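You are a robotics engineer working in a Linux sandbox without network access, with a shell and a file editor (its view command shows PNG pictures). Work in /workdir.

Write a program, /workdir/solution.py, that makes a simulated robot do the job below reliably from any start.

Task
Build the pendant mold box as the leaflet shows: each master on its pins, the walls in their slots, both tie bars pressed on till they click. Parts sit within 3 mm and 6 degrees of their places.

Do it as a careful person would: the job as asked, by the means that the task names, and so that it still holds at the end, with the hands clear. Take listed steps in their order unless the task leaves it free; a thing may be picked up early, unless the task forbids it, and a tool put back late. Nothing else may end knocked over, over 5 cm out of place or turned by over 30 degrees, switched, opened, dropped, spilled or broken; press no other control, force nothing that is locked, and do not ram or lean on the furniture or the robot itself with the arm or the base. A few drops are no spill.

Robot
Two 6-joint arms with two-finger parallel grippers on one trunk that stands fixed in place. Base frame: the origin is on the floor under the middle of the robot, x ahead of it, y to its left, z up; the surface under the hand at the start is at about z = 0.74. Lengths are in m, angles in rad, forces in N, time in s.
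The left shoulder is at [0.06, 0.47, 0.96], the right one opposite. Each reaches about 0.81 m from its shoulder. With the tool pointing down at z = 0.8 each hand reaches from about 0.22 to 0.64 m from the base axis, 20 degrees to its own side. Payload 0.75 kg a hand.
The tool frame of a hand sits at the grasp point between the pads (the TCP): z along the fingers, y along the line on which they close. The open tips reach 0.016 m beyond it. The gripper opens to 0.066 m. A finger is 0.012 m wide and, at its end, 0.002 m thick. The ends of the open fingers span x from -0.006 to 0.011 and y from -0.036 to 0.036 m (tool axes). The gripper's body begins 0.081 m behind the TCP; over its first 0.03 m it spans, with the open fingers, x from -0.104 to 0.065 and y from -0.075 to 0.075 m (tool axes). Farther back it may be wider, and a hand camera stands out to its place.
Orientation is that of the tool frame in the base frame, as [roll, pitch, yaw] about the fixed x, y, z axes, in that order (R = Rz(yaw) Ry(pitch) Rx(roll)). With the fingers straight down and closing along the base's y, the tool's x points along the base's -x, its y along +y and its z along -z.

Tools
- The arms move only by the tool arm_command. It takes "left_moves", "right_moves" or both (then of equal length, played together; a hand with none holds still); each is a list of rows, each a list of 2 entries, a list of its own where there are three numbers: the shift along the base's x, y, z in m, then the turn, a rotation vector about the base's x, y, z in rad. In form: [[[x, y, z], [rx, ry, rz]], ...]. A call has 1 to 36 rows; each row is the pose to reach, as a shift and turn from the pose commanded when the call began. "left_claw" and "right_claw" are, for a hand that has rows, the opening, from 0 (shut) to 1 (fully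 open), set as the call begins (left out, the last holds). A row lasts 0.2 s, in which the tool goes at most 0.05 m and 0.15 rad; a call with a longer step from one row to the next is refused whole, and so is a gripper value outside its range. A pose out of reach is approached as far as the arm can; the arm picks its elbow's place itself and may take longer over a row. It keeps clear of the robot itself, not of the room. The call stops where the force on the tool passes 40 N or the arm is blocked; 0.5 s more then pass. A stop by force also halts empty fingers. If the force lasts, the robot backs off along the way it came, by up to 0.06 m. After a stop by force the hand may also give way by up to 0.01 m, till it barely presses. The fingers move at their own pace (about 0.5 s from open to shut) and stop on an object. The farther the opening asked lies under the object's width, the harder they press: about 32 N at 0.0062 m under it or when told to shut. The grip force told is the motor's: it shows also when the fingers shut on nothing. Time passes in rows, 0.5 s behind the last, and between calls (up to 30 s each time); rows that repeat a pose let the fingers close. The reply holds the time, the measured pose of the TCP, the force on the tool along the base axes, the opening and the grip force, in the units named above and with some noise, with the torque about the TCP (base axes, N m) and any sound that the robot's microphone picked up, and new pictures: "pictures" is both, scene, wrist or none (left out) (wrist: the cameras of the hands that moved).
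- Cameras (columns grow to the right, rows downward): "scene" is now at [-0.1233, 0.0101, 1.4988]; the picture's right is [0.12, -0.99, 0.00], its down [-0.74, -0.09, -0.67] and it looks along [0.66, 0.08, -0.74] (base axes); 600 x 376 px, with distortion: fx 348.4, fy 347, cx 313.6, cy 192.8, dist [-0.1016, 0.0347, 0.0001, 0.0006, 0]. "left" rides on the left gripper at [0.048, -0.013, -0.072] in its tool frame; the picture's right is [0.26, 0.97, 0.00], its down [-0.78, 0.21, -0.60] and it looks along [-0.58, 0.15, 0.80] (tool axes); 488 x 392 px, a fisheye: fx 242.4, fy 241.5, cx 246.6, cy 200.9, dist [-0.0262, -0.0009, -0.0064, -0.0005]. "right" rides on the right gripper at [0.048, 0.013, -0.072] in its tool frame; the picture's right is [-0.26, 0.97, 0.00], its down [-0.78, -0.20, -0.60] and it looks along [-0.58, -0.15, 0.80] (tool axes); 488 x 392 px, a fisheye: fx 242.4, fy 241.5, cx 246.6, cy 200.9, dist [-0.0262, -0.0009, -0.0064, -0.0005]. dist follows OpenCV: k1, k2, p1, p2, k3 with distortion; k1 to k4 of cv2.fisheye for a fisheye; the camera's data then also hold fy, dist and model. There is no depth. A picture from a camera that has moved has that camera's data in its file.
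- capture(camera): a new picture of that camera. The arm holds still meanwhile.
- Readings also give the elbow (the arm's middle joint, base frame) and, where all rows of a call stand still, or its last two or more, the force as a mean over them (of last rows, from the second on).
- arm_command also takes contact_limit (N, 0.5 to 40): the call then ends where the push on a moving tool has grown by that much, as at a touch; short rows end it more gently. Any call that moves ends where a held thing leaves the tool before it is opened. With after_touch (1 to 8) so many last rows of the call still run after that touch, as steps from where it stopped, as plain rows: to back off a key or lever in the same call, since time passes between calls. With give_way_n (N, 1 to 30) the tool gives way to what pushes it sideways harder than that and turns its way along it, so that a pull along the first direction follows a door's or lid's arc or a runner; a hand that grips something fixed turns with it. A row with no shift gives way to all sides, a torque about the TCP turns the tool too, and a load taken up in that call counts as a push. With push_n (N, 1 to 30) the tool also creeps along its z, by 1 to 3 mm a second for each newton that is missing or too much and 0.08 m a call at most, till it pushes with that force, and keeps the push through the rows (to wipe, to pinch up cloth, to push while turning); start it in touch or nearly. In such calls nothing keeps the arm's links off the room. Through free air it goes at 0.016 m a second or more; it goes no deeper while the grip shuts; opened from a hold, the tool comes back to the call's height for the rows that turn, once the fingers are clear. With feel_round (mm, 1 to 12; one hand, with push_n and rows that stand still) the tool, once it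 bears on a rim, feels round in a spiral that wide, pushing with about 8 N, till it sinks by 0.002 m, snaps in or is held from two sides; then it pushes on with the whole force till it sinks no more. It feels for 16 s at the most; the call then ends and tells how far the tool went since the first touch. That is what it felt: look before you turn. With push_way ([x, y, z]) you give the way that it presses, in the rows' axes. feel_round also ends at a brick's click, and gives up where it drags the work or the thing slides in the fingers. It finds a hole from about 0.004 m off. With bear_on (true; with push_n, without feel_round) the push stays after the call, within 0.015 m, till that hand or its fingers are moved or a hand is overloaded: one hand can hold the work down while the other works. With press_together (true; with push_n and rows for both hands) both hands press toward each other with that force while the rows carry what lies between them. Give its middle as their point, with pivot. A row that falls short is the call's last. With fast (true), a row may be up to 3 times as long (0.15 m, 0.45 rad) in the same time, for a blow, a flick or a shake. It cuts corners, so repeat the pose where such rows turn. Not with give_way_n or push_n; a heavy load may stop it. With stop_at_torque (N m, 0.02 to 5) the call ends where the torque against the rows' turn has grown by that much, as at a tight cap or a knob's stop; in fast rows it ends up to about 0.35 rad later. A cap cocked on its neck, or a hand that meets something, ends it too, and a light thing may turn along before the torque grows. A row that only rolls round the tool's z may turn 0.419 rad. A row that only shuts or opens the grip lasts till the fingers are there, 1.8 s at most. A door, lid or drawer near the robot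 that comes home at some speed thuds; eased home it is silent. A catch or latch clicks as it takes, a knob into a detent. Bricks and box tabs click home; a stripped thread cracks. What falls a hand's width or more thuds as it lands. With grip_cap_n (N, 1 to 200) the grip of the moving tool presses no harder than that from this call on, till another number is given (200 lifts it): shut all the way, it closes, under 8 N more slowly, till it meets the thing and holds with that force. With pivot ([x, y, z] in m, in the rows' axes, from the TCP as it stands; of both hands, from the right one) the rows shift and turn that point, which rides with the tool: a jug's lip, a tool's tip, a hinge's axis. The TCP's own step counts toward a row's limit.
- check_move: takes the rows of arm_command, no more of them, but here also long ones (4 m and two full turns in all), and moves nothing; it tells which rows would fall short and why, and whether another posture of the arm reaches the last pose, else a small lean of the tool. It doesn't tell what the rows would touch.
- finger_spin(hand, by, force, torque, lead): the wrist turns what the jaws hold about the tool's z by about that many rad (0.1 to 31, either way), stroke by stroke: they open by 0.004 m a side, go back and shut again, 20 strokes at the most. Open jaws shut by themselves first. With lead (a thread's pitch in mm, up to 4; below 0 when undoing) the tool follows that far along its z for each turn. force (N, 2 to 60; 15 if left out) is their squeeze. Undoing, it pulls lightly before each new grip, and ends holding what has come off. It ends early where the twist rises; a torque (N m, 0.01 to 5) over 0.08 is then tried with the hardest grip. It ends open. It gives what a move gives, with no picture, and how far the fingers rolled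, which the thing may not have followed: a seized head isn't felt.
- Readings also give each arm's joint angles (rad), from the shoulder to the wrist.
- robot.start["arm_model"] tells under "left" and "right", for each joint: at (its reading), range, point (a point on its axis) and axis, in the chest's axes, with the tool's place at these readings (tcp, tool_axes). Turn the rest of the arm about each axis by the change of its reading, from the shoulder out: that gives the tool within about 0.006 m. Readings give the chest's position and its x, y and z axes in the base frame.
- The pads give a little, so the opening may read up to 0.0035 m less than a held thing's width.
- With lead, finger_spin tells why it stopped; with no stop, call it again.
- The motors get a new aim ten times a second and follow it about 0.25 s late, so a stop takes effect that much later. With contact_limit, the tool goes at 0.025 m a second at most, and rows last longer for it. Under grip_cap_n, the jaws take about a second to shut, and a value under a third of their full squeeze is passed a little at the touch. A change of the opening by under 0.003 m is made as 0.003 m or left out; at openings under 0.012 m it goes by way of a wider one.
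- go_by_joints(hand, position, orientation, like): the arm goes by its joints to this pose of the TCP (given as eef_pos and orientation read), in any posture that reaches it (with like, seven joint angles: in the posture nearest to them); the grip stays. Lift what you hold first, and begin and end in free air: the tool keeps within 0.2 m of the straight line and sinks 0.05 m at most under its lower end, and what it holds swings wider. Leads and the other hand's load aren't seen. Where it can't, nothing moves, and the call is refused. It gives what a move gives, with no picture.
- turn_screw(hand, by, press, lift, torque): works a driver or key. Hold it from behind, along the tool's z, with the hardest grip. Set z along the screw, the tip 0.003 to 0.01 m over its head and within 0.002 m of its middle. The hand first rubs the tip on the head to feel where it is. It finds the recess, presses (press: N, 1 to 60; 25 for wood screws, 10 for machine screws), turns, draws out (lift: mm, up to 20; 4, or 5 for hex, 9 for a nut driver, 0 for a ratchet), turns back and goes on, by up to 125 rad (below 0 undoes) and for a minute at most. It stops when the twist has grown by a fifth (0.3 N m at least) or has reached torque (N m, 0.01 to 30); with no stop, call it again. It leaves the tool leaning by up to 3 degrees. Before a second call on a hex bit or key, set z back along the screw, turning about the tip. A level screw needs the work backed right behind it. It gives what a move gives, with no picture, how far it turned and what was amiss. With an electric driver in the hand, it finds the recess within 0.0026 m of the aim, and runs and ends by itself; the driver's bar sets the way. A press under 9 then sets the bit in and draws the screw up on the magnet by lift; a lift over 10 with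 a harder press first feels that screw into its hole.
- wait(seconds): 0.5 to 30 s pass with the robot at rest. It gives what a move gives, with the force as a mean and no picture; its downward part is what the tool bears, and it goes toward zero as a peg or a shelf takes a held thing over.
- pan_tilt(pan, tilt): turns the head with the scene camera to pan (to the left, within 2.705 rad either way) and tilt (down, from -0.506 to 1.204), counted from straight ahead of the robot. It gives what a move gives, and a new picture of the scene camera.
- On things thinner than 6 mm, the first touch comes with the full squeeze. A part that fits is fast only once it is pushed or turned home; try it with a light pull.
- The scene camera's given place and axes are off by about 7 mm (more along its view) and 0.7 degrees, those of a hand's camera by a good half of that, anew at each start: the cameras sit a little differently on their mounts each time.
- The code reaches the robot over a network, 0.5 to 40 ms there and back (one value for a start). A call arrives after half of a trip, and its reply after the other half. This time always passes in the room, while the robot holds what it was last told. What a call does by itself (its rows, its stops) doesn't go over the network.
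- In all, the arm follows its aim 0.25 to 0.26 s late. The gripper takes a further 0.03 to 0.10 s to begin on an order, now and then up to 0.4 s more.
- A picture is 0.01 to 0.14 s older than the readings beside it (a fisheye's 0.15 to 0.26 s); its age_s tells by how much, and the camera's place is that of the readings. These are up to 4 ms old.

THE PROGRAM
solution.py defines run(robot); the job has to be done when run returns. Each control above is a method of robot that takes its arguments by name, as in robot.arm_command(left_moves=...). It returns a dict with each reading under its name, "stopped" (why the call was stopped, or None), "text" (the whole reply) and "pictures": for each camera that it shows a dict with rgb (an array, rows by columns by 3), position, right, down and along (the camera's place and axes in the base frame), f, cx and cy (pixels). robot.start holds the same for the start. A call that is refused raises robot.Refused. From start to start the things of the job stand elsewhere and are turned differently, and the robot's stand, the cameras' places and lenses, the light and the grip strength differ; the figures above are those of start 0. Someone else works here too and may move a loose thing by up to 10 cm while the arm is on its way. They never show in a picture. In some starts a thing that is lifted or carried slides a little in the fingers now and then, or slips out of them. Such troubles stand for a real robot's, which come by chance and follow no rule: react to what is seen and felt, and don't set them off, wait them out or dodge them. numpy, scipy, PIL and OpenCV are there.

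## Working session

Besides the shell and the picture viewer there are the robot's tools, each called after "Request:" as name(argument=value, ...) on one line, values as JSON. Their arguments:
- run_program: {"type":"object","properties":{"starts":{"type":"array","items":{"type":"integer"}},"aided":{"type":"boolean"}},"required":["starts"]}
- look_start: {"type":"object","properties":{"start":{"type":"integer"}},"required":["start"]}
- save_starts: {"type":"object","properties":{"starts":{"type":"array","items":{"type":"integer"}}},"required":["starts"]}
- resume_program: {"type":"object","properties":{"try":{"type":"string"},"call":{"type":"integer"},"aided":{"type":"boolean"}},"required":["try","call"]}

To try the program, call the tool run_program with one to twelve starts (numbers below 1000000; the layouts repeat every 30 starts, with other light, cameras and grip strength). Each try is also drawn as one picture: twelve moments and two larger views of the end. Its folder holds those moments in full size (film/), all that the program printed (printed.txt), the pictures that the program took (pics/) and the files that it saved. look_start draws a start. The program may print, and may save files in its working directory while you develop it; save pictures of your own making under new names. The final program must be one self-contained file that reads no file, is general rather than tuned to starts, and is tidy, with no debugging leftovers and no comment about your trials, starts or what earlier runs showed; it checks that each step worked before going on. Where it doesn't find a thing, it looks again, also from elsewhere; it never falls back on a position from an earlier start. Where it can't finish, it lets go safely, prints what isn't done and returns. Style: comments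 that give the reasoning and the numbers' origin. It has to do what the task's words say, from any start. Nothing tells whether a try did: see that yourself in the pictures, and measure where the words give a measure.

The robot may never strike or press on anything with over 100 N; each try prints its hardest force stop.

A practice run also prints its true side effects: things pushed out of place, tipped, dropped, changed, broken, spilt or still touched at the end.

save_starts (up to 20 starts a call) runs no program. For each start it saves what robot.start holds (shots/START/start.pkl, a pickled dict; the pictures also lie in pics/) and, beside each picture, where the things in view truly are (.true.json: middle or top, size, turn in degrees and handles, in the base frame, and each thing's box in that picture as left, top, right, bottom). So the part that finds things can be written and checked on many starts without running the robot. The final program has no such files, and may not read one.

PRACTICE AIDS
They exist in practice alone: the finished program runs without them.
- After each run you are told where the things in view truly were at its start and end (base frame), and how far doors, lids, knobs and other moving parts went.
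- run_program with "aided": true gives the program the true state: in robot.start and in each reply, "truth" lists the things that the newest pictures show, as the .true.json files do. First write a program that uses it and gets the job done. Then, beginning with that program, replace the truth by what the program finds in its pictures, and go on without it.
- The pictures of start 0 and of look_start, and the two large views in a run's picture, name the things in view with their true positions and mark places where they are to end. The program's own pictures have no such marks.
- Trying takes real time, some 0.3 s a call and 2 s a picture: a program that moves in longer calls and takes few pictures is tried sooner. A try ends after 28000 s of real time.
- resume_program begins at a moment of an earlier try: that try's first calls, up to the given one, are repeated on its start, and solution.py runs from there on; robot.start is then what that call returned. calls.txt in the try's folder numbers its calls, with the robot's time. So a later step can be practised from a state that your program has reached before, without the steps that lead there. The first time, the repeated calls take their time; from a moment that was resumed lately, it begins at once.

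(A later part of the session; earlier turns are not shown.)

```bash
cd /workdir && cat src/5_plan.py
```

```text
# ---------------------------------------------------------------- choosing grasps, spots and paths

def hand_points():
    """Points on the underside of the shut hand, and which way each moves as it opens."""
    ends = np.array([[(7, 0, 16), (18, 5, -38)], [(-3, 0, 16), (-29, 7, -57)], [(7, 2.3, 16), (18, 25.4, -38)],
                     [(-3, 2.3, 16), (-20, 26.5, -57)], [(2, 2.3, 16), (0, 26, -42)]])
    finger = np.vstack([np.linspace(a, b, 9) for a, b in ends] + [
        grid([23, 26], [6, 16, 26.5], [-43]), grid([-34, -8, 18], [6, 30], [-57])])
    body = np.vstack([grid(np.linspace(-104, 65, 8), np.linspace(-75, 75, 7), [-81]),
                      grid([35, 70], [-30, 0, 30], [-58]), grid([-80, 90], [-50, 0, 50], [-130])])  # with the camera
    sides = np.r_[np.ones(len(finger)), -np.ones(len(finger)), np.zeros(len(body))]
    return np.vstack([finger, finger * (1, -1, 1), body]) * MM, np.outer(sides, (0, 0.5, 0))


class Space:
    """How far a point is, sideways, from all that reaches up to its height.

    Nothing on the table overhangs, so a pose that is clear can also be reached from straight above.
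    """

    PIXEL, CORNER, SHAPE = 2 * MM, np.array([0.0, -0.65]), (480, 650)
    LEVELS = TABLE + np.r_[np.arange(1, 100, 4), np.arange(100, 300, 25)] * MM
    HAND, OPENS = hand_points()

    def __init__(self, solids, floor=TABLE):
        top = np.zeros(self.SHAPE)
        for solid, T in solids:
            cells = self.cell(apply(T, solid.points))
            box = tuple(slice(c.min(), c.max() + 1) for c in cells)
            xy = np.stack(np.mgrid[box], -1) * self.PIXEL + self.CORNER
            planes = solid.planes @ inv(T)
            room = -(xy @ planes[:, :2].T + planes[:, 3])
            roof, side = planes[:, 2] > 0.05, np.abs(planes[:, 2]) <= 0.05
            inside = (room[..., side] > -self.PIXEL / 2).all(-1)
            top[box] = np.maximum(top[box], (room[..., roof] / planes[roof, 2]).min(-1) * inside)
        self.distance = self.PIXEL * np.array([cv2.distanceTransform(
            np.uint8(top <= max(level, floor + MM)), cv2.DIST_L2, 5) for level in self.LEVELS])

    def cell(self, X):
        return tuple(np.clip(np.round((X[..., k] - self.CORNER[k]) / self.PIXEL), 0, self.SHAPE[k] - 1).astype(int)
                     for k in (0, 1))

    def distances(self, poses, points):
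        X = points @ poses[:, :3, :3].transpose(0, 2, 1) + poses[:, None, :3, 3]
        level = np.maximum(np.searchsorted(self.LEVELS, X[..., 2] - 3 * MM) - 1, 0)
        return self.distance[(level, *self.cell(X))] * (X[..., 2] > TABLE - MM)

    def room(self, poses, points):
        """The least distance of these points, for each of the poses."""
        return self.distances(poses, points).min(1)

    def hand_room(self, tools, gaps):
        gaps = np.broadcast_to(gaps, len(tools))
        return np.concatenate([self.room(tools[k:k + 4000], self.HAND + self.OPENS * gaps[k:k + 4000, None, None])
                               for k in range(0, max(len(tools), 1), 4000)])


class Grasps:
    """Ways to hold a thing: tool poses in its frame, the widths gripped, and how much each is disliked."""

    def __init__(self, grips, tips, pitches=(0,), rolls=(0,), askew=False):
        """A grip is (closing direction in degrees, x, y, width in mm, cost); tips is their height in the thing."""
        rows = []
        for (angle, x, y, width, cost), flip, pitch, roll in itertools.product(grips, (-90, 90), pitches, rolls):
            # A lean lowers one corner of the 10 mm wide tips, or one of the open fingers. Beside a thing
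            # that lies askew there may be room for that, and the higher finger has to get low enough.
            lift = 5 * abs(np.sin(pitch * DEG)) + (-width / 2 if askew else width / 2 + 6) * abs(np.sin(roll * DEG))
            tool = hand_pose(x * MM, y * MM, (tips + lift) * MM, (angle + flip) * DEG, pitch * DEG, roll * DEG)
            rows.append((tool @ shift(-PAD_X, 0, -TIP), width * MM, cost + (pitch / 35) ** 2 + (roll / 18) ** 2))
        self.tools, self.widths, self.costs = map(np.array, zip(*rows))


def grips_across(model):
    """Grips all along a bar or wall, the nearer its middle the better."""
    half_x, half_y = model.outline.max(0) / MM
    return [(90, x, 0, 2 * half_y, 0.25 * (x / 30) ** 2) for x in np.linspace(8 - half_x, half_x - 8, 11)]


def wall_grasps(model):
    """Best a little off the middle, so that both ends show; nearer an end and with a lean, the hand reaches farther."""
    half = model.outline[:, 0].max() / MM
    grasps = Grasps([(90, s * (half - end), 0, 5, cost) for s in (1, -1) for end, cost in ((48, 0), (32, 0.3))],
                    TIPS[model], LEANS[1:])
    grasps.costs += 3 * (grasps.tools[:, 0, 0] * grasps.tools[:, 0, 3] < 0)
    return grasps


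LEANS = (-35, -26, -18, -9, 0, 9, 18, 26)  # beyond these the camera or the housing nears the table
# The grips are where the outlines have two parallel sides; one on a sharp tip is second choice.
GRIPS = {
    HEART: [(0, 0, 7.6, 38, 0)] + [grip for s in (1, -1) for grip in (
        (12 * s, 0, 7.4, 38, 0.1), (48 * s, 1.5 * s, 5.5, 32, 0.1), (72 * s, 6 * s, 0, 36, 0.5))],
    FLOWER: [(a, 0, 0, 33, 0) if a % 60 else (a, 0, 0, 36, 1) for a in range(0, 180, 30)],
    TEARDROP: [(a, 0, -5.5, 29, 0) for a in range(-30, 31, 15)] + [(90, 0, 0, 40, 0.6)],
    DISC: [(a, 0, 0, 34, 0) for a in range(0, 180, 20)],
    **{model: grips_across(model) for model in (BAR, *WALLS, *FALLEN.values())}}
TIPS = {**dict.fromkeys((*MASTERS, BAR), 2.5), **dict.fromkeys(WALLS, 18),
        **{lying: 8 if model is BAR else 0.5 for model, lying in FALLEN.items()}}
GRASPS = {
    **{model: Grasps(GRIPS[model], TIPS[model], LEANS) for model in MASTERS},
    **{model: wall_grasps(model) for model in WALLS},
    # A fallen part is held off its middle, which leaves room for the hand that takes it over.
    **{model: Grasps(GRIPS[model][:4] + GRIPS[model][-4:], TIPS[model], LEANS) for model in FALLEN.values()},
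    BAR: Grasps([(90, x, 0, 22, 0.25 * (x / 30) ** 2) for x in (-28, -12, 0, 12, 28)], 4, LEANS)}
# Just to move it, a part may also be taken by an end and with a sideways lean.
ROLLS = (-20, -14, -7, 0, 7, 14, 20)
MOVING_GRASPS = {**GRASPS, BAR: Grasps(GRIPS[BAR], TIPS[BAR], LEANS + (34,), ROLLS)}
STRAY_GRASPS = {model: Grasps(GRIPS[model], TIPS[model], LEANS, ROLLS, True) for model in GRIPS}
POST_GRASPS = [Grasps([(a, *post[:2, 3] / MM, 20, 0) for a in (0, 90)], 24, LEANS) for post in POSTS]
# Where the shut fingertips can be set on top of a part.
PRESSES = {model: Grasps([(a, x * model.radius / MM, 0, 0, 12 * x ** 2) for a in range(0, 180, 30)
                          for x in span(0.34, 0.17)], model.height / MM, LEANS) for model in GRIPS}
IMPOSSIBLE = -20  # any merit below this
PLAY = 7 * MM  # on each side of a thing as the fingers come down; half of it when they let go


def backed(tools):
    """Where the hand takes its last look before it slides onto a thing along its fingers."""
    return tools @ shift(z=-0.03)


def platform_room(tools, gaps):
    """The least distance from the robot's platform, at these poses and on the way there."""
    points = Space.HAND + Space.OPENS * gaps[:, None, None]
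    room = []
    for poses, underside in ((tools, PLATFORM_UNDERSIDE), (backed(tools), TABLE)):
        x, z = ((points * poses[:, None, k, :3]).sum(-1) + poses[:, k, 3:] for k in (0, 2))
        room.append(np.hypot(np.maximum(x - PLATFORM_EDGE, 0), z - np.clip(z, underside, PLATFORM_TOP)).min(1))
    return np.minimum(*room)


def ease(arm, space, tools, gaps, least, spare=0.13):
    """How easily tool poses can be come down to: 2 is freely, 0 with just the margins, IMPOSSIBLE not at all.

    The margins are `least` from things, `spare` from the joints' ends, and 11 mm from the platform,
    which the robot shuns by its own, less exact readings. Half of them may be given up at a price.
    """
    shape, tools = tools.shape[:-2], tools.reshape(-1, 4, 4)
    gaps = np.broadcast_to(gaps, shape).ravel()
    reach = np.minimum(slack(inverse(arm.name, tools)), slack(inverse(arm.name, raised(tools))) + 0.09)
    room, able = np.zeros(len(tools)), reach > 0.45 * spare
    room[able] = space.hand_room(tools[able], gaps[able])
    near = (room > 0) & (tools[:, 0, 3] < 0.34)
    room[near] = np.minimum(room[near], platform_room(tools[near], gaps[near]) - 11 * MM + least)
    kept = np.minimum(np.minimum(reach / spare, room / least), 1)
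    merit = (np.sqrt(np.clip((reach - spare) / 0.35, 0, 1)) + np.sqrt(np.clip((room - least) / (9 * MM), 0, 1))
             - 6 * (1 - kept))
    for T in arm.failures:  # what went wrong once is tried in another way
        merit -= np.exp(-(norm(tools[:, :3, 3] - T[:3, 3]) / 0.03) ** 2 - 4 * ((tools - T)[:, :3, :3] ** 2).sum((1, 2)))
    return np.where(kept > 0.45, merit, 5 * IMPOSSIBLE).reshape(shape)


def hands_apart(tools, gap, other_gap):
    """How far a hand at these poses stays from the other hand, in whose frame they are given."""
    X = (Space.HAND + Space.OPENS * gap) @ tools[:, :3, :3].transpose(0, 2, 1) + tools[:, None, :3, 3]
    solids = fingers(np.eye(4), other_gap) + [(Solid(Space.HAND[Space.OPENS[:, 1] == 0]), np.eye(4))]
    return np.min([solid.distance(apply(inv(T), X)).min(1) for solid, T in solids], 0)


def resting(arm, tools):
    """These poses of a hand, raised or lowered till what it holds or an open fingertip just meets the table."""
    tips = grid([-3 * MM, 7 * MM], np.array([-1, 1]) * (arm.gap / 2 + PLAY + 3 * MM), [TIP])
    points = np.vstack([apply(arm.held.seat, arm.held.model.solids[0].points), tips])
    tools = np.array(tools)
    tools[..., 2, 3] = TABLE - (tools[..., 2, :3] @ points.T).min(-1)
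    return tools


class Plan:
    """One pick and place: who takes what by which grasp, and where it goes."""

    def __init__(self, merit, arm, part, grasps, index, goal, play=PLAY):
        self.merit, self.arm, self.part, self.goal, self.play = merit, arm, part, goal, play
        self.grasp, self.width = grasps.tools[index], grasps.widths[index]


def best_of(plans):
    return max(plans, key=lambda plan: plan.merit)


def ways_round(model, place):
    return np.array([place @ turn(2, angle) for angle in model.turns])


class Planner:
    """Chooses the hand and grasp for each part, and makes room or reach where there is none."""

    def __init__(self, world):
        self.world, self.arms = world, (world.left, world.right)
        # The table is convex, so it lies under all that is between the things as they first stood.
        self.table = ConvexHull(np.vstack([apply(world.pose(thing), contour(thing.model.outline, 0).point)[:, :2]
                                           for thing in world.loose() if thing.known])).equations
        # Which grasps have room at each place, either way round, when the parts before it are in.
        base, self.roomy = flat(0.45, 0, BASE.rest, 0), []
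        solids = [(solid, base) for solid in BASE.solids]
        for model, place in PLACES:
            grasps, space = GRASPS[model], Space(solids, BASE.rest)
            self.roomy.append(np.array([space.hand_room(base @ goal @ grasps.tools, grasps.widths + PLAY) > 4 * MM
                                        for goal in ways_round(model, place)]))
            solids.append((model.solids[0], base @ place))

    def route(self, arm, target):
        """Poses that lead to a target: up, across and down, by way of points nearer the shoulder if need be."""
        def drawn_in(T, by):
            return shift(*by * unit(SHOULDER[arm.name][:2] - T[:2, 3]), by) @ T

        space, options = Space(self.world.solids() + [PLATFORM]), []
        ends = [max(T, arm.above(T), key=lambda T: T[2, 3]) for T in (arm.tool(), target)]
        for by in (0, 0.04, 0.08, 0.13):
            stops = [ends[0], *(drawn_in(T, by) for T in ends if by), ends[1]]
            q = inverse(arm.name, np.array(stops))
            q = np.array(sum((arm.path(a, b, 0.02) for a, b in zip(q, q[1:])), []))
            tools = np.array([forward(arm.name, row) for row in q])
            room = space.hand_room(tools, arm.gap)
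            if arm.held:
                underside = contour(arm.held.model.outline, -8 * MM).point
                room = np.minimum(room, space.room(tools @ arm.held.seat, underside))
            # The ends are what they are; only what is tighter than both counts against a route.
            tighter = min(room.min() - min(room[0], room[-1], 0.03), 0)
            options.append((tighter + min(slack(q).min(), 0) - 0.02 * by, stops))
        return max(options, key=lambda option: option[0])[1] + [target]

    def on_table(self, xy, margin=0.0):
        return (xy @ self.table[:, :2].T + self.table[:, 2]).max(-1) < -margin

    def placing(self, arm, part, place, base=None):
        """For each grasp, the ease of setting the part in its place, and the better way round to do so."""
        world, grasps, goals = self.world, GRASPS[part.kind], ways_round(part.kind, place)
        if base is None:
            base, solids = world.pose(world.base), world.solids(part)
        else:
            solids = [(solid, base @ T) for solid, T in world.shape(world.base)[1]]
        space, tools = Space(solids, BASE.rest), base @ goals[:, None] @ grasps.tools
        merit = np.minimum(*(ease(arm, space, tools, grasps.widths + more, 2.5 * MM) for more in (0, PLAY)))
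        return merit.max(0) - grasps.costs, goals[merit.argmax(0)]

    def picking(self, arm, part, grasps):
        """For each grasp, the ease of taking the part from where it is."""
        space = Space(self.world.solids(part))
        return ease(arm, space, self.world.pose(part) @ grasps.tools, grasps.widths + 2 * PLAY, 4 * MM)

    def direct(self, arm, part, place):
        """A hand's best way to take a part from where it is to its place."""
        grasps = GRASPS[part.model]
        merit, goals = self.placing(arm, part, place)
        merit += self.picking(arm, part, grasps)
        best = merit.argmax()
        return Plan(merit[best], arm, part, grasps, best, goals[best])

    def onward(self, arm, tools, floor):
        """The ease of these poses for a hand that lets go of a part there; the nearer, the better."""
        merit = ease(arm, Space(self.world.solids(), floor), tools, arm.gap + PLAY, 1.0 * MM, 0.06)
        return merit - norm(tools[:, :2, 3] - arm.tool()[:2, 3])

    def placeable(self, arm, part, todo):
        """For each grasp, the ease of setting a part, upright, in the easiest of its free places."""
        return np.max([self.placing(arm, part, PLACES[k][1])[0] for k in todo if PLACES[k][0] is part.kind], 0)

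    def builder(self, part, todo):
        """The hand that is better placed to build a part in."""
        return max(self.arms, key=lambda arm: self.placeable(arm, part, todo).max())

    def salvage(self, arm, part, todo):
        """A hand's best way to take up a part that lies askew or on its side.

        There may be no room but right on top of other things, so these are tried lowered, too.
        """
        world, grasps = self.world, (STRAY_GRASPS if part.askew else GRASPS)[part.model]
        solids = world.solids(part) + [(solid, world.pose(world.base) @ T) for solid, T in PINS]
        tools, merit = world.pose(part) @ grasps.tools, []
        for lowered, play in itertools.product((0, 4 * MM, 7 * MM), (PLAY, 3 * MM)):
            space = Space([(solid, shift(z=-lowered) @ T) for solid, T in solids])
            risk = 0.25 * (lowered + PLAY - play) / MM
            merit.append(ease(arm, space, tools, grasps.widths + 2 * play, 3 * MM) - risk)
        merit = np.array(merit) - grasps.costs - 2 * np.maximum(0.8 + tools[:, 2, 2], 0)
        if part.model in WALLS:
            merit += 2 * (arm is self.builder(part, todo))
        elif part.model is not part.kind:  # held off its middle by the other hand, it can be handed over at once
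            off_middle = np.abs(grasps.tools[:, 0] @ (0, 0, TIP, 1)) > 16 * MM
            merit += 2 * (arm is not self.builder(part, todo)) + 1.5 * off_middle
        way, best = np.unravel_index(merit.argmax(), merit.shape)
        return Plan(merit.max(), arm, part, grasps, best, None, (PLAY, 3 * MM)[way % 2])

    def meeting(self, giver, taker, todo):
        """How to hand a fallen part over: the taker's Plan, whose goal is the giver's pose, and the seat as upright.

        The part is tilted about its length till both hands come at it from above, each from its own side.
        """
        part, space, options = giver.held, Space(self.world.solids()), []
        grasps = GRASPS[part.kind]
        poses = np.array([flat(x, y, CRUISE - 0.14, yaw * DEG) @ turn(0, tilt * DEG) for x, y, yaw, tilt in grid(
            (0.3, 0.36, 0.42), (-0.06, 0, 0.06), span(175, 15), (-55, -45, -35, 35, 45, 55))])
        poses = poses @ shift(z=-part.kind.height / 2)
        onward = np.maximum(self.placeable(taker, part, todo), -3 - grasps.costs)
        for seat in part.seat @ part.model.upright:
            gives = poses @ inv(seat)
            apart = np.minimum(*(hands_apart(seat @ tools, 5 * PLAY, giver.gap + 2 * PLAY)
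                                 for tools in (grasps.tools, backed(grasps.tools))))
            merit = onward + np.where(apart > 5 * MM, np.minimum(apart / (6 * MM), 3), 5 * IMPOSSIBLE)
            for k in np.argsort(-merit)[:8]:
                total = merit[k]
                for arm, tools in ((giver, gives), (taker, poses @ grasps.tools[k])):
                    own_side = -np.sign(SHOULDER[arm.name][1]) * tools[:, 1, 2]
                    too_level = 200 * np.maximum(0.4 + tools[:, 2, 2], 0)
                    total = total + own_side - too_level + ease(arm, space, tools, OPENING, 0.02)
                options.append((Plan(total.max(), taker, part, grasps, k, gives[total.argmax()]), seat))
        return max(options, key=lambda option: option[0].merit)

    def pressing(self, part, goal):
        """The best way to set the shut fingertips on a part, and to follow it to a goal."""
        here, presses, space, plans = self.world.pose(part), PRESSES[part.model], Space(self.world.solids(part)), []
        tools = shift(z=8 * MM) @ np.array([[here], [goal]]) @ presses.tools
        for arm in self.arms:
            merit = ease(arm, space, tools, 0, 4 * MM, 0.1).min(0)
            way = here @ presses.tools - arm.tool()
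            merit -= presses.costs + 0.05 * (way[:, :3, :3] ** 2).sum((1, 2)) + 3 * norm(way[:, :3, 3])
            plans.append(Plan(merit.max(), arm, part, presses, merit.argmax(), goal))
        return best_of(plans)

    def way_out(self, part):
        """The pose with the most room round it that a part can be slid to in a straight line."""
        here, space, options = self.world.pose(part), Space(self.world.solids(part) + [PLATFORM]), []
        rim = contour(part.model.outline * 0.95, part.model.height, step=5 * MM).point
        for angle in np.arange(0, 360, 15) * DEG:
            poses = np.array([shift(d * np.cos(angle), d * np.sin(angle)) for d in np.arange(0, 0.09, 0.005)]) @ here
            room = np.minimum(space.distances(poses, rim), 0.03)
            touching = (room == 0).sum(1)
            # Where both hands reach well is the better side to go.
            merit = room.mean(1) - 0.05 * norm(poses[:, :2, 3] - (0.33, 0)) - 0.03 * norm((poses - here)[:, :2, 3])
            options += zip(merit - (np.maximum.accumulate(touching) > touching[0]), poses)
        return max(options, key=lambda option: option[0])[1]

    def spots(self, model, space):
        """Free poses on the table."""
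        xy = grid(np.arange(0.2, 0.62, 0.02), np.arange(-0.36, 0.4, 0.02))
        yaws = np.arange(0, 2 * np.pi / len(model.turns), 15 * DEG)
        spots = np.array([flat(x, y, TABLE, yaw) for x, y in xy[self.on_table(xy, 10 * MM)] for yaw in yaws])
        rim = contour(model.outline, 0, step=8 * MM).point
        spots = spots[(spots[:, 0, :3] @ rim.T).min(1) + spots[:, 0, 3] > PLATFORM_EDGE + 16 * MM]
        return spots[space.room(spots, rim) > 16 * MM]

    def free_spot(self, arm, next_hand=None):
        """A pose of the hand that puts what it holds on bare table nearby, where the next hand can take it."""
        model, seat, space = arm.held.model, arm.held.seat, Space(self.world.solids())
        spots = self.spots(model, space)
        # The fingers stay level even if the part is cocked between them; it drops flat as they open.
        tools = resting(arm, spots @ inv(turn(0, np.arctan2(-seat[1, 2], -seat[2, 2])) @ seat))
        merit = self.onward(arm, tools, TABLE)
        if next_hand:
            merit += np.maximum(self.best_at(next_hand, space, spots, GRASPS[model], -GRASPS[model].costs)[0], -10)
        return tools[merit.argmax()]

    def viewpoint(self, spot):
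        """The hand and the pose for a look at a spot, from a side that hasn't been tried yet."""
        leans = grid(np.arange(0, 360, 30), (-28, 0, 20)) * DEG
        tools = np.array([hand_pose(*spot, TABLE, *lean) @ shift(z=-0.22) for lean in leans])
        space = Space(self.world.solids())
        merit = np.array([ease(arm, space, tools, OPENING, 0.02) - 0.5 * bool(arm.held) for arm in self.arms])
        hand, best = np.unravel_index(merit.argmax(), merit.shape)
        self.arms[hand].failures.append(tools[best])
        return self.arms[hand], tools[best]

    def relay(self, part, place, base=None, keep_out=()):
        """The best way to put a part down where a hand can then take it to its place."""
        world, model, here = self.world, part.model, self.world.pose(part)
        now = Space(world.solids(part))
        later = Space(world.solids(part) + list(keep_out)) if keep_out else now
        spots = self.spots(model, later)
        onward = np.max([self.best_at(arm, later, spots, GRASPS[model], self.placing(arm, part, place, base)[0])[0]
                         for arm in self.arms], 0)
        # Any other spot is still worth something if it lies nearer to where both hands reach.
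        onward = np.where(onward > IMPOSSIBLE, onward, -2 - 10 * norm(spots[:, :2, 3] - (0.3, 0)))
        plans, grasps = [], MOVING_GRASPS[model]
        for arm in self.arms:
            merit, index = self.best_at(arm, now, spots, grasps, self.picking(arm, part, grasps) - grasps.costs)
            merit += 1.5 * onward - norm(spots[:, :2, 3] - here[:2, 3])
            best = merit.argmax()
            plans.append(Plan(merit[best], arm, part, grasps, index[best], spots[best]))
        return best_of(plans)

    @staticmethod
    def best_at(arm, space, spots, grasps, merits):
        """For each spot the best merit and grasp, among grasps that have these merits from elsewhere."""
        good = np.argsort(-merits)[:np.clip((merits > IMPOSSIBLE).sum(), 1, 60)]
        total = np.full((len(spots), len(good)), -200.0)
        near = norm(spots[:, :2, 3] - SHOULDER[arm.name][:2]) < 0.74
        total[near] = merits[good] + ease(arm, space, spots[near, None] @ grasps.tools[good],
                                          grasps.widths[good] + 2 * PLAY, 8 * MM)
        return total.max(1), good[total.argmax(1)]

    def overreach(self, todo):
        """A measure for poses of the base: by how much the hardest place to do lies beyond where a hand works well."""
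        # Flat parts can be passed on over the table, but a wall has to come straight from the rack.
        strain = {(arm, wall): 0.02 * np.maximum(1.4 - self.picking(arm, wall, GRASPS[wall.model]), 0)
                  for wall in self.world.load(self.world.rack) for arm in self.arms}

        def least(bases, k, wall=None):
            model, place = PLACES[k]
            grasps, result = GRASPS[model], np.ones(len(bases))
            for arm in self.arms:
                extra = 0.015 * grasps.costs + ~self.roomy[k] + strain.get((arm, wall), 0)
                tools = bases[:, None] @ (ways_round(model, place)[:, None] @ grasps.tools)[extra < 0.1]
                stretch = norm(tools[..., :2, 3] - WRIST * tools[..., :2, 2] - SHOULDER[arm.name][:2])
                # At 0.582 m the arm is 2 cm short of straight.
                over = np.maximum(stretch - 0.582, 0.1 * (0.2 - slack(inverse(arm.name, tools))))
                result = np.minimum(result, (over + extra[extra < 0.1]).min(1, initial=1))
            return result

        def measure(bases):
            worst = [least(bases, k) for k in todo if PLACES[k][0] not in WALLS]
            for model in WALLS:
                places = [k for k in todo if PLACES[k][0] is model]
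                walls = [part for part in self.world.load(self.world.rack) if part.model is model] + [None, None]
                if places:
                    worst.append(np.min([np.max([least(bases, *pair) for pair in zip(places, order)], 0)
                                         for order in itertools.permutations(walls[:len(places)])], 0))
            return np.max(worst, 0)

        return measure

    def drag(self, todo, least):
        """The best straight pull on a post, of `least` cm or more.

        Gives a Plan, the base's poses on the way, and the parts that lie in that way.
        """
        world, start = self.world, self.world.pose(self.world.base)
        parts = [thing for thing in world.loose() if thing.model.hue is not None]
        now = Space(world.solids())
        fixed = Space(world.solids(world.base, *parts, *world.load(world.base)) + [PLATFORM])
        rim = contour(BASE.outline, -PLATE, step=12 * MM).point
        marks = [apply(world.pose(part), contour(part.model.outline, 0, step=8 * MM).point) for part in parts]
        overreach, options = self.overreach(todo), []
        for (post, grasps), angle in itertools.product(zip(POSTS, POST_GRASPS), np.arange(0, 360, 10) * DEG):
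            way, poses = np.array([np.cos(angle), np.sin(angle), 0]), [start]
            if way @ unit(start[:3, :3] @ post[:3, 3]) < 0:
                continue  # pushed rather than pulled, the base would swerve
            for _ in range(24):
                # Sliding friction turns it toward the pull; 0.1 m is the radius at which it bears on the table.
                lever = poses[-1][:3, :3] @ post[:3, 3]
                spin = np.cross(lever, way)[2] * 0.01 / (0.1 ** 2 + lever @ lever)
                poses.append(shift(*way * 0.01) @ poses[-1] @ post @ turn(2, spin) @ inv(post))
            poses = np.array(poses)
            room = fixed.room(poses, rim)
            gaps = np.array([[(np.abs(apply(inv(T), X)[:, :2]) - BASE.outline[2]).max(1).min() for X in marks]
                             for T in poses]).reshape(len(poses), -1)
            struck = np.maximum.accumulate(gaps < np.minimum(gaps[0] - MM, 0.015)) | (gaps < np.minimum(gaps[0], 0.03))
            over = overreach(poses)
            cost = (0.06 * np.arange(len(poses)) + 0.7 * struck.sum(1) + 150 * np.maximum(over, 0)
                    + 25 * np.maximum(over + 0.025, 0) + 100 * np.maximum(min(room[0], 0.025) - room, 0)
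                    + np.abs(wrap(np.arctan2(poses[:, 1, 0], poses[:, 0, 0]) - yaw_of(start))))
            cost[(np.minimum.accumulate(room) < min(room[0], 12 * MM)) | ~self.on_table(poses[:, :2, 3], 0.05)] = np.inf
            end = least + cost[least:].argmin()
            for arm in self.arms:
                merit = np.minimum(ease(arm, now, start @ grasps.tools, 0.044, 5 * MM),
                                   ease(arm, fixed, poses[end] @ grasps.tools, 0.044, 8 * MM)) - grasps.costs
                plan = Plan(merit.max() - cost[end], arm, world.base, grasps, merit.argmax(), poses[end], 12 * MM)
                options.append((plan, poses[:end + 1], [part for part, hit in zip(parts, struck[end]) if hit]))
        return max(options, key=lambda option: option[0].merit)
```

```bash
cd /workdir && cat src/6_job.py
```

```text
# ---------------------------------------------------------------- the job

# Wrist views of the table for the left hand, mirrored for the right: x, y, z, heading and pitch in degrees.
# The first two take in all that the hands reach; the others look past the fingers and behind things.
LOOKOUTS = ((0.29, 0.17, 0.98, 0, 0), (0.46, 0.19, 0.98, 0, -10), (0.36, 0.06, 0.96, -40, 0),
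            (0.5, 0.3, 0.97, 15, -10), (0.24, 0.33, 0.98, -50, 0), (0.24, 0.05, 0.98, -60, 0))
EMPTY = 0.7 * MM  # shut on nothing the fingers read 0, on a wall at least 1.5 mm


def entry_height(model):
    """How far above its place a part first meets the pins, posts or pegs."""
    return PIN_TOP if model in MASTERS else POST_TOP if model in WALLS else PEG_TOP - 45 * MM


class Job:
    def __init__(self, robot):
        self.robot, self.world, self.planner = robot, Map(robot), None
        self.arms = (self.world.left, self.world.right)
        self.drags = 0  # after each pull on the base, made or found impossible, a little more stretch is put up with
        self.latched = set()  # bars that have clicked
        self.troubles = []  # what the steps since the last good one broke off with

    def other(self, arm):
        return self.arms[arm is self.world.left]

    def todo(self):
        """The places that are still empty."""
        return [k for k, (_, place) in enumerate(PLACES)
                if all(norm((part.seat - place)[:3, 3]) > MM for part in self.world.load(self.world.base))]

    def wanted(self):
        return [thing for thing in self.world.missing() if thing is not self.world.leaflet]

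    def unlatched(self):
        return [part for part in self.world.load(self.world.base) if part.model is BAR and part not in self.latched]

    # ------------------------------------------------------------ getting about and looking

    def park(self, arm):
        """Out of the other hand's way and of the head's view."""
        target = hand_pose(0.3, np.sign(SHOULDER[arm.name][1]) * 0.44, 1.04, 0)
        if arm.miss(target) > 0.04:
            arm.move(*self.route(arm, target), within=0.03)

    def route(self, arm, target):
        return self.planner.route(arm, target) if self.planner else [target]

    def travel(self, arm, target, **options):
        self.park(self.other(arm))
        arm.move(*self.route(arm, target), **options)

    def survey(self):
        """Looks over the table till every thing has been found."""
        world = self.world
        if any(thing.model.hue is None for thing in world.missing()):
            for arm in self.arms:
                self.park(arm)
            for pan in (0, 0.25, -0.25):
                self.robot.pan_tilt(pan=pan, tilt=0.87)
                world.look(world.head, 0)
                if all(thing.model.hue is not None for thing in world.missing()):
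                    break
        for first in range(0, len(LOOKOUTS), 2):
            for arm, side in zip(self.arms, (1, -1)):
                for x, y, z, heading, pitch in LOOKOUTS[first:first + 2]:
                    if not self.wanted() and (first or self.planner):
                        return
                    self.travel(arm, hand_pose(x, side * y, z, side * heading * DEG, pitch * DEG), within=0.03,
                                **({} if arm.held else arm.claw(OPENING)))
                    world.look(arm, 0.45)

    def hunt(self, thing):
        """Looks from several sides at where a thing went missing; a find askew has to show in a second picture."""
        for _ in range(6):
            arm, tool = self.planner.viewpoint(thing.spot)
            self.travel(arm, tool, within=0.03, **({} if arm.held else arm.claw(OPENING)))
            view = self.world.look(arm, 0.45)
            if thing in view.seen:
                break
            if not thing.known and thing.kind.hue is not None:
                self.world.find_stray(view, thing)

    def see(self, arm, *things):
        """Looks, and insists on these things being in the picture."""
        view = self.world.look(arm)
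        for thing in things:
            if thing not in view.seen:
                raise Trouble("the %s was not where it was expected" % thing.model.name)
        return view

    # ------------------------------------------------------------ taking and setting down

    def grasp(self, plan):
        """Comes down on a thing by sight and shuts the fingers on it."""
        world, arm, part = self.world, plan.arm, plan.part
        planned, whole = world.pose(part), part.carrier or part

        def tool():
            moved = change(planned, world.pose(part))
            if not whole.known or norm(moved[:3]) > 15 * MM or norm(moved[3:]) > 12 * DEG:
                raise Trouble("the %s has been moved" % part.model.name)
            return world.pose(part) @ plan.grasp

        self.travel(arm, arm.above(backed(tool())), **arm.claw(plan.width + 2 * plan.play))
        world.look(arm)
        above = backed(tool())
        arm.failures.append(tool())
        arm.move(above, step=0.02, within=3 * MM)
        self.see(arm, whole)
        seat = self.close_on(plan, tool())
        arm.failures.pop()
        return seat

    def close_on(self, plan, tool):
        """Slides the open fingers onto a thing and shuts them; gives its seat in the hand."""
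        arm = plan.arm
        arm.move(tool, step=0.012, within=2 * MM)
        # The pads square the thing up between them; the rest of the hand's miss stays in the grip.
        seat = from_vector(to_vector(inv(arm.tool()) @ tool) * (1, 0, 1, 0, 1, 0)) @ inv(plan.grasp)
        arm.grip(0)
        if abs(arm.gap + 1.5 * MM - plan.width) > 4 * MM or arm.gap < EMPTY:
            arm.grip(plan.width + 2 * plan.play)
            raise Trouble("the fingers missed the %s" % plan.part.model.name)
        return seat

    def pick(self, plan):
        arm, part = plan.arm, plan.part
        if plan.merit < IMPOSSIBLE:
            if part.carrier is None:
                self.draw_out(part)
            raise Trouble("the fingers had no room round the %s" % part.kind.name)
        part.seat = self.grasp(plan)
        # Out of a slot or off pins it has to go straight up; off the table it goes back the way the hand came.
        way = [] if part.carrier or part.askew else [backed(arm.tool())]
        arm.leeway = (spread(2.5, [8, 4, 4]) if part.askew else spread(2, [2, 5, 1]) if part.model in MASTERS
                      else spread([1.5, 1.2, 1], [1, 1.5, 0.2]))
        arm.held, part.carrier, part.askew = part, arm, False
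        arm.move(*way, arm.above(way[0] if way else arm.tool()), step=0.015, within=0.02)
        self.see(arm, part)

    def hand_over(self, giver, plan, upright):
        """The other hand takes a fallen part the way it is held for building; upright is its seat, seen that way."""
        world, taker, part = self.world, plan.arm, plan.part
        standing = inv(part.seat) @ upright

        def tool():
            if not world.observe(world.look(taker), part):
                raise Trouble("the %s did not show in the other hand" % part.model.name)
            return world.pose(part) @ plan.grasp

        giver.failures.append(plan.goal)
        self.travel(giver, plan.goal, within=8 * MM)
        self.see(giver, part)
        lying = part.model, part.seat
        part.model, part.seat = part.kind, part.seat @ standing
        try:
            taker.move(*self.route(taker, world.pose(part) @ plan.grasp @ shift(z=-0.09)), **taker.claw(5 * PLAY))
            taker.move(backed(tool()), step=0.015, within=3 * MM)
            part.seat = self.close_on(plan, tool())
        except Trouble:
            part.model, part.seat = lying
            taker.follow([taker.tool() @ shift(z=-0.06)], step=0.012)
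            raise
        taker.held, part.carrier, taker.leeway = part, taker, spread(2, [2, 2, 3])
        self.let_go(giver, 2 * PLAY)
        giver.move(backed(giver.tool()), within=0.02)
        self.park(giver)
        self.see(taker, part)

    def let_go(self, arm, play):
        """Opens just enough to clear the thing, with no strain on it, and lifts off."""
        arm.follow([arm.tool()], force=TOUCH)
        arm.held = None
        arm.grip(arm.gap + 2 * MM + play)
        arm.move(backed(arm.tool()), step=0.012, within=0.02)

    def set_down(self, arm, tool):
        """Puts the held part on the table, with the hand at about this pose."""
        world, part = self.world, arm.held
        self.travel(arm, arm.above(backed(tool)))
        world.look(arm)
        tool = resting(arm, tool)
        arm.failures.append(tool)
        arm.move(backed(tool), shift(z=5 * MM) @ tool, step=0.015)
        arm.failures.pop()
        arm.follow([shift(z=-2 * MM) @ tool], step=0.004, force=TOUCH)
        world.put(arm, part, world.pose(part), 3, 5)
        self.let_go(arm, 2 * PLAY)
        self.see(arm, part)

    def touch(self, plan):
        """Sets the shut fingertips on top of a part, by sight; gives the hand's aim, a little below that."""
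        world, arm, part = self.world, plan.arm, plan.part
        if plan.merit < IMPOSSIBLE:
            raise Trouble("no hand reaches the %s" % part.model.name)

        def tool(height):
            return shift(z=height) @ world.pose(part) @ plan.grasp

        self.travel(arm, arm.above(tool(0)), **arm.claw(0))
        self.see(arm, part.carrier or part)
        arm.move(tool(10 * MM), step=0.015, within=3 * MM)
        self.see(arm, part.carrier or part)
        arm.follow([tool(-3 * MM)], step=0.004, force=TOUCH)
        return tool(-3 * MM)

    def draw_out(self, part):
        """Slides a part out of a corner with the fingertips, which hold on it better than it does on the table."""
        plan = self.planner.pressing(part, self.planner.way_out(part))
        arm, way, tool = plan.arm, (plan.goal - self.world.pose(part))[:3, 3], self.touch(plan)
        arm.follow([shift(*way) @ tool], step=0.008, force=2 * unit(way) - 4 * UP)
        self.world.lose(part)  # how far it came along, and how it turned, has to be seen
        part.spot = plan.goal[:2, 3]
        arm.move(arm.above(arm.tool()), step=0.015, within=0.02)

    def drag(self, plan, poses):
        """Pulls the base along by a post."""
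        world, arm = self.world, plan.arm
        self.grasp(plan)
        grasp = inv(poses[0]) @ arm.tool()
        pull = 10 * unit((poses[-1] @ grasp - arm.tool())[:3, 3])  # the base slides under about 11 N
        arm.follow(list(poses[::-2][::-1] @ grasp), step=0.012, force=pull)
        world.put(arm, world.base, arm.tool() @ inv(plan.grasp), 8, 7)
        self.let_go(arm, 20 * MM)
        arm.move(arm.above(arm.tool()), within=0.02)
        self.see(arm, world.base)

    # ------------------------------------------------------------ putting parts in

    def lower(self, arm, target, off, entry):
        """Lowers the held part step by step till something bears it; tells whether that is its seat.

        Each step aims only a little under where the hand has got to, and what it falls short by is
        made up by force. A command far below would tilt the hand and push the part aside.
        """
        model, push, entered = arm.held.model, 0, False
        inside = entry - (6.5 if model in WALLS else 4) * MM
        while off()[2] > -6 * MM and push < 10:
            height = off()[2]
            step = 8 * MM if 9 * MM < height < inside else np.clip(height - entry + 3 * MM, 3 * MM, 6 * MM)
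            target[2, 3] = arm.tool()[2, 3] - step
            if not arm.follow([target], step=0.003, force=-push * UP):
                raise Trouble("the %s was stopped on its way in" % model.name)
            sunk = height - off()[2]
            if sunk < 0.8 * MM and arm.force[2] > 5:
                break
            push = max(push + min((step - sunk) / MM, 3) - 0.7, 0)
            if not entered and off()[2] < inside:
                # From here on the fit guides the part. A wall with one end on a post, though, swings in
                # the fingers under 2 N, which only a picture shows.
                entered = True
                if model in WALLS:
                    self.see(arm, arm.held)
                    if norm(off()[3:5]) > 2 * DEG:
                        return False
                target[:2, 3] = arm.tool()[:2, 3]
        if model not in WALLS:
            self.world.look(arm)
        return off()[2] < min(0.55 * entry, 7 * MM) and norm(off()[:2]) < 4 * MM and norm(off()[3:]) < 5 * DEG

    def insert(self, arm, carrier, seat, entry):
        """Sets the held part into its seat on the base or the rack; tells whether it went in.

        The arm arrives within about a millimetre, which is just the play of the fits; so a try that
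        ends on the rim is taken back and made afresh, and nothing is forced.
        """
        world, part = self.world, arm.held

        def tool_at(height):
            return shift(*aside, height) @ world.pose(carrier) @ seat @ inv(part.seat)

        def off():
            return change(world.pose(carrier) @ seat, world.pose(part))

        def hover(lift):
            if norm(change(planned, world.pose(carrier))[:3]) > 15 * MM:
                raise Trouble("the %s has been moved" % carrier.model.name)
            if norm(change(gripped, part.seat)[3:]) > 8 * DEG:  # the hand may not have room like that
                raise Trouble("the %s has swung in the fingers" % part.model.name)
            arm.move(tool_at(entry + lift), step=0.015, within=0.4 * lift)
            self.see(arm, part, carrier)
            return arm.miss(tool_at(entry + lift)) < 2 * MM

        planned, gripped, aside = world.pose(carrier), part.seat, np.zeros(2)
        self.travel(arm, arm.above(tool_at(0)))
        self.see(arm, part, carrier)
        hover(12 * MM)
        for attempt in range(6):
            any(hover(4 * MM) for _ in range(3))
            before = part.seat
            if self.lower(arm, tool_at(0), off, entry):
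                part.carrier, part.seat = carrier, seat
                self.let_go(arm, PLAY)
                return True
            arm.follow([shift(z=entry + 8 * MM - off()[2]) @ arm.tool()], step=0.006, force=TOUCH)
            self.see(arm, part, carrier)
            # An end that was pushed up has met something, so the next try shuns that end. With no such hint
            # and after repeated misses, the aim goes round by the golden angle, in case the sight is biased.
            lean = (arm.tool() @ part.seat - arm.tool() @ before)[:2, 2]
            if part.model not in MASTERS and norm(lean) > 1 * DEG:
                aside = np.clip(aside + 0.8 * MM * unit(lean), -2 * MM, 2 * MM)
            elif attempt:
                aside = 1.2 * MM * np.array([np.cos(2.4 * attempt), np.sin(2.4 * attempt)])
        arm.failures.append(tool_at(0))
        return False

    def build_in(self, arm, seat):
        world, part = self.world, arm.held
        arm.sounds.clear()
        if not self.insert(arm, world.base, seat, entry_height(part.model)):
            self.put_aside(arm)
            raise Trouble("the %s did not go in" % part.model.name)
        if arm.clicked():
            self.latched.add(part)
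        for _ in range(2):
            if world.sits(self.see(arm, world.base), part):
                return
            arm.move(arm.above(arm.tool()), within=0.02)
        world.lose(part)
        self.latched.discard(part)
        raise Trouble("the %s does not sit in its place" % part.kind.name)

    def latch(self, bar):
        """Presses a bar on with the shut fingertips; a grip on it could lever it off again."""
        plan = self.planner.pressing(bar, self.world.pose(bar))
        arm, tool = plan.arm, self.touch(plan)
        arm.sounds.clear()
        arm.press(30)
        arm.move(shift(z=23 * MM) @ tool, step=0.012, within=0.02)
        if not arm.clicked():
            arm.failures.append(tool)
            raise Trouble("the tie bar did not click")
        self.latched.add(bar)

    # ------------------------------------------------------------ deciding what comes next

    def bring_base_near(self):
        plan, poses, in_the_way = self.planner.drag(self.todo(), 2 + self.drags)
        if plan.merit < IMPOSSIBLE:
            self.drags += 1
            raise Trouble("there is no room to pull the base within reach")
        if not in_the_way:
            self.drags += 1
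            return self.drag(plan, poses)
        part, margin = in_the_way[0], prism(rectangle(0.115, 0.095), -PLATE, 0)
        keep_out = [(BASE.solids[0], T) for T in poses[::2]] + [(solid, plan.goal) for solid in BASE.solids + [margin]]
        self.pass_on(self.planner.relay(part, dict(PLACES)[part.model], plan.goal, keep_out))

    def pass_on(self, plan):
        self.pick(plan)
        self.set_down(plan.arm, plan.goal @ plan.grasp)

    def rescue(self, part):
        """Takes up a part that lies askew or on its side; a flat one is laid on the table for a proper grip."""
        plan = best_of(self.planner.salvage(arm, part, self.todo()) for arm in self.arms)
        self.pick(plan)
        if part.model in (*MASTERS, BAR):
            self.put_aside(plan.arm)

    def deliver(self, arm):
        """Goes on with a part that is still in the hand after a setback: to its place, or back for a new grip."""
        world, part, todo = self.world, arm.held, self.todo()
        if part not in world.look(arm).seen:
            # Either the background misleads, or the part dangles by a corner; bare table tells which.
            tool = self.planner.free_spot(arm)
            arm.move(arm.above(arm.tool(), 0.08), arm.above(tool, 0.08), step=0.015, within=0.02)
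            if part not in world.look(arm).seen:
                return self.set_down(arm, tool)
        if part.model is not part.kind:
            giver = self.other(self.planner.builder(part, todo))
            plan, upright = self.planner.meeting(giver, self.other(giver), todo) if arm is giver else (None, None)
            if plan and plan.merit > IMPOSSIBLE:
                return self.hand_over(giver, plan, upright)
            return self.set_down(arm, self.planner.free_spot(arm, giver))
        if part.model is PLACES[todo[0]][0] and abs(part.seat[1, 2]) < 4 * DEG:
            seats = [seat for k in todo if PLACES[k][0] is part.model for seat in ways_round(*PLACES[k])]
            merit = self.planner.onward(arm, world.pose(world.base) @ seats @ inv(part.seat), BASE.rest)
            if merit.max() > -0.5:
                return self.build_in(arm, seats[merit.argmax()])
        self.put_aside(arm)

    def put_aside(self, arm):
        """Frees the hand: a wall goes back into the rack if the hand reaches that, anything else on the table."""
        world, model = self.world, arm.held.model
        if model in WALLS:
            seats = [seat for carrier, slot in world.free_seats(model) if carrier is world.rack
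                     for seat in ways_round(model, slot)]
            merit = self.planner.onward(arm, world.pose(world.rack) @ seats @ inv(arm.held.seat), TABLE + RACK.height)
            if merit.max() > -3:
                seat = seats[merit.argmax()]
                if not self.insert(arm, world.rack, seat, RACK.height - seat[2, 3]):
                    raise Trouble("the %s did not go back into the rack" % model.name)
                return
        builder = self.planner.builder(arm.held, self.todo()) if model in WALLS else None
        self.set_down(arm, self.planner.free_spot(arm, builder))

    def recover(self):
        """After a setback: finds out what the hands hold, and lifts them clear."""
        reply = self.robot.wait(seconds=2)  # till what may have fallen has come to rest
        for arm in self.arms:
            arm.read(reply)
            lost = arm.held is not None and arm.gap < EMPTY
            if lost:
                self.world.lose(arm.held)
                arm.held = None
            if arm.tool()[2, 3] < raised(arm.tool())[2, 3] - 0.01:
                arm.follow([arm.above(arm.tool())], step=0.012)
            if lost:
                arm.grip(OPENING)
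                self.world.look(arm)
        if self.troubles.count(self.troubles[-1]) % 3 == 0:  # the same again and again: the map may be wrong
            for thing in self.world.loose():
                if thing.known and thing is not self.world.leaflet:
                    self.world.lose(thing)

    def step(self):
        world, todo = self.world, self.todo()
        for thing in self.wanted():
            if self.planner and thing.spot is not None and not thing.known:
                self.hunt(thing)
        if self.wanted():
            self.survey()
        if self.wanted():
            raise Trouble("the %s was not found" % self.wanted()[0].model.name)
        planner = self.planner = self.planner or Planner(world)
        for arm in self.arms:
            if arm.held:
                return self.deliver(arm)
        for part in world.loose():
            if part.askew or part.model is not part.kind:
                return self.rescue(part)
        if self.unlatched():
            return self.latch(self.unlatched()[0])
        if planner.overreach(todo)(world.pose(world.base)[None])[0] > 4 * MM * self.drags:
            return self.bring_base_near()
        model = PLACES[todo[0]][0]
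        parts = [part for part in world.things if part.model is model and part.carrier is not world.base]
        plans = {k: best_of(planner.direct(arm, part, PLACES[k][1]) for part in parts for arm in self.arms)
                 for k in todo if PLACES[k][0] is model}
        # Of two like places, the harder wall goes first, while there is a choice; of the bars, the easier.
        k = (min if model in WALLS else max)(plans, key=lambda k: plans[k].merit)
        if plans[k].merit > (IMPOSSIBLE if model in WALLS else 1.5):
            self.pick(plans[k])
            self.build_in(plans[k].arm, plans[k].goal)
        elif model in WALLS or all(planner.placeable(arm, parts[0], [k]).max() < IMPOSSIBLE for arm in self.arms):
            self.bring_base_near()
        else:
            self.pass_on(best_of(planner.relay(part, PLACES[k][1]) for part in parts))

    def attempt(self, action):
        """Runs an action, after clearing up behind the last one if that failed; gives what went wrong, if anything."""
        try:
            if self.troubles:
                self.recover()
            action()
            self.troubles.clear()
        except (Trouble, self.robot.Refused, ValueError) as trouble:  # the last: a search had nothing to choose from
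            self.troubles.append(str(trouble))
            return trouble

    def left_to_do(self):
        return (["the %s is not in its place" % PLACES[k][0].name for k in self.todo()]
                + ["a tie bar has not clicked"] * len(self.unlatched()))

    def withdraw(self):
        """Sets down what a hand may still hold, and takes both hands well clear."""
        for arm in self.arms:
            if arm.held:
                self.set_down(arm, self.planner.free_spot(arm))
            self.park(arm)


def run(robot):
    job, trouble, fruitless, least = Job(robot), None, 0, np.inf
    # A part takes up to four steps when all goes well; sixteen without one more part in place are given up.
    while job.left_to_do() and fruitless < 16:
        trouble = job.attempt(job.step) or trouble
        done = len(job.todo()) + len(job.left_to_do())
        fruitless, least = (fruitless + 1) * (done >= least), min(done, least)
    any(job.attempt(job.withdraw) is None for _ in range(3))
    if job.left_to_do():
        print("Not done: %s. The last trouble: %s." % ("; ".join(job.left_to_do()), trouble))
```

View /workdir/runs/032_start306/film.png

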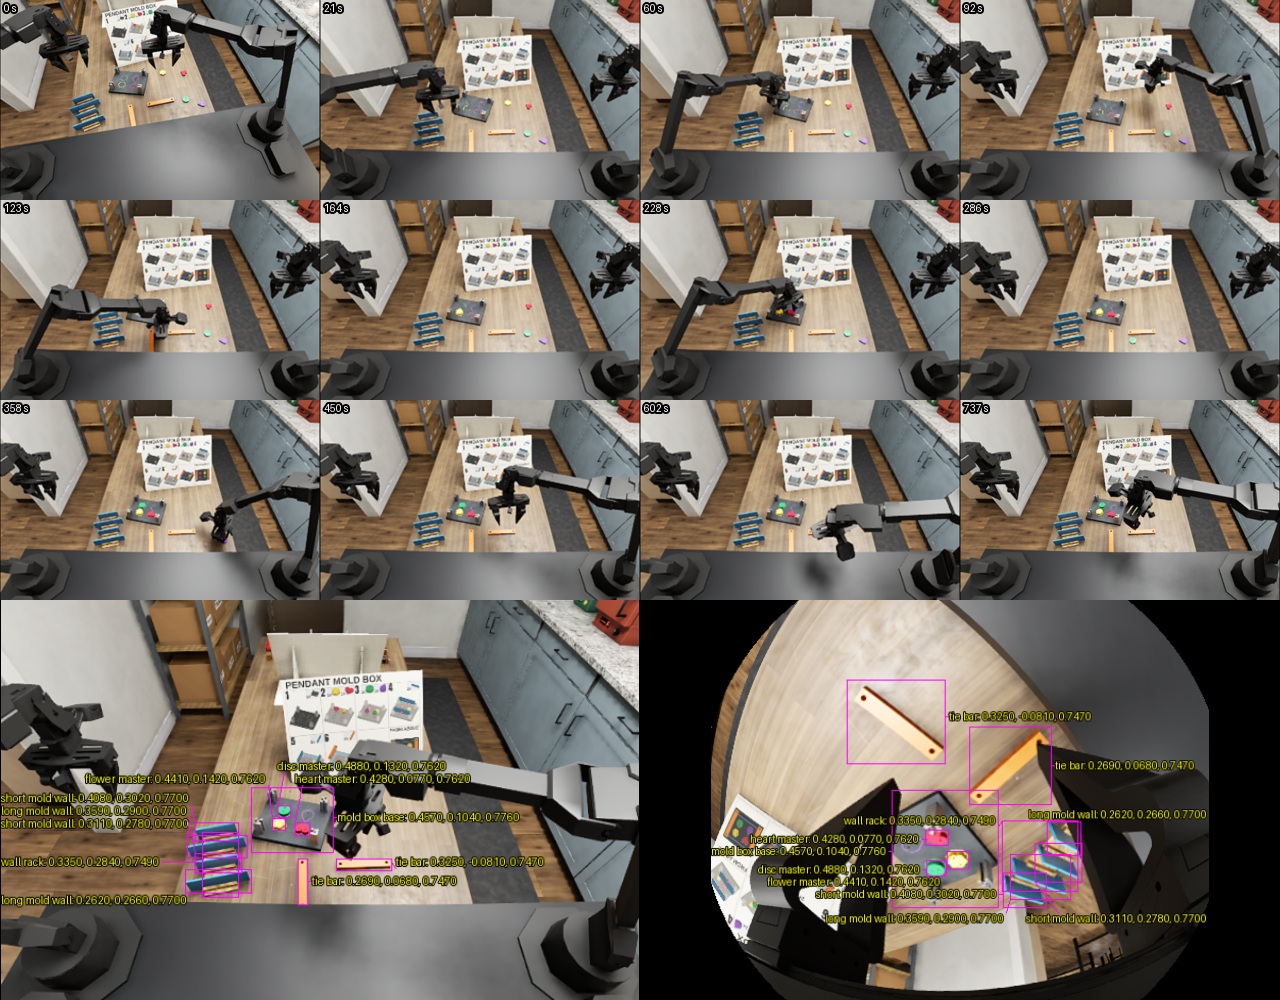

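```bash
cd /workdir && grep -n "" runs/032_start306/log.txt | sed -n '1,400p' | grep -n -E "174|17[0-9]\]|16[0-9]\]" | cut -c1-260 | head -30; sed -n '165,180p' runs/032_start306/calls.txt | cut -c1-300
```

```text
86:86:  L48[161] r 0.0s seen:te | 
87:87:  L49[164] r 0.0s seen:te | 
88:88:  L50[171] r 0.5s seen:te | held teard sh0.88 d[0.  0.3 1.8 0.1 1.4 0.6]
89:89:SET_DOWN[171] right teardrop master
90:90:  L51[173] r 0.1s seen:te,ti | held teard sh0.83 d[ 0.  0.  0. -0.  0. -0.]
91:91:   [174] stopped in row 14 (right hand): the held thing left the tool; the commanded pose is now the measured one | S
92:92:TROUBLE[174] the right arm was stopped on its way
93:93:  L52[178] r 0.4s seen:ti,ti | 
94:94:HUNT[178] teardrop master [ 0.26  -0.043]
165 352.3 s arm_command
166 353.7 s arm_command
167 355.0 s arm_command
168 356.3 s arm_command
169 357.8 s arm_command
170 361.1 s arm_command
171 361.2 s capture
172 366.4 s arm_command
173 366.4 s capture
174 369.7 s arm_command
175 372.2 s wait
176 375.9 s arm_command
177 377.6 s arm_command
178 377.6 s capture
179 383.4 s arm_command
180 389.7 s arm_command
```

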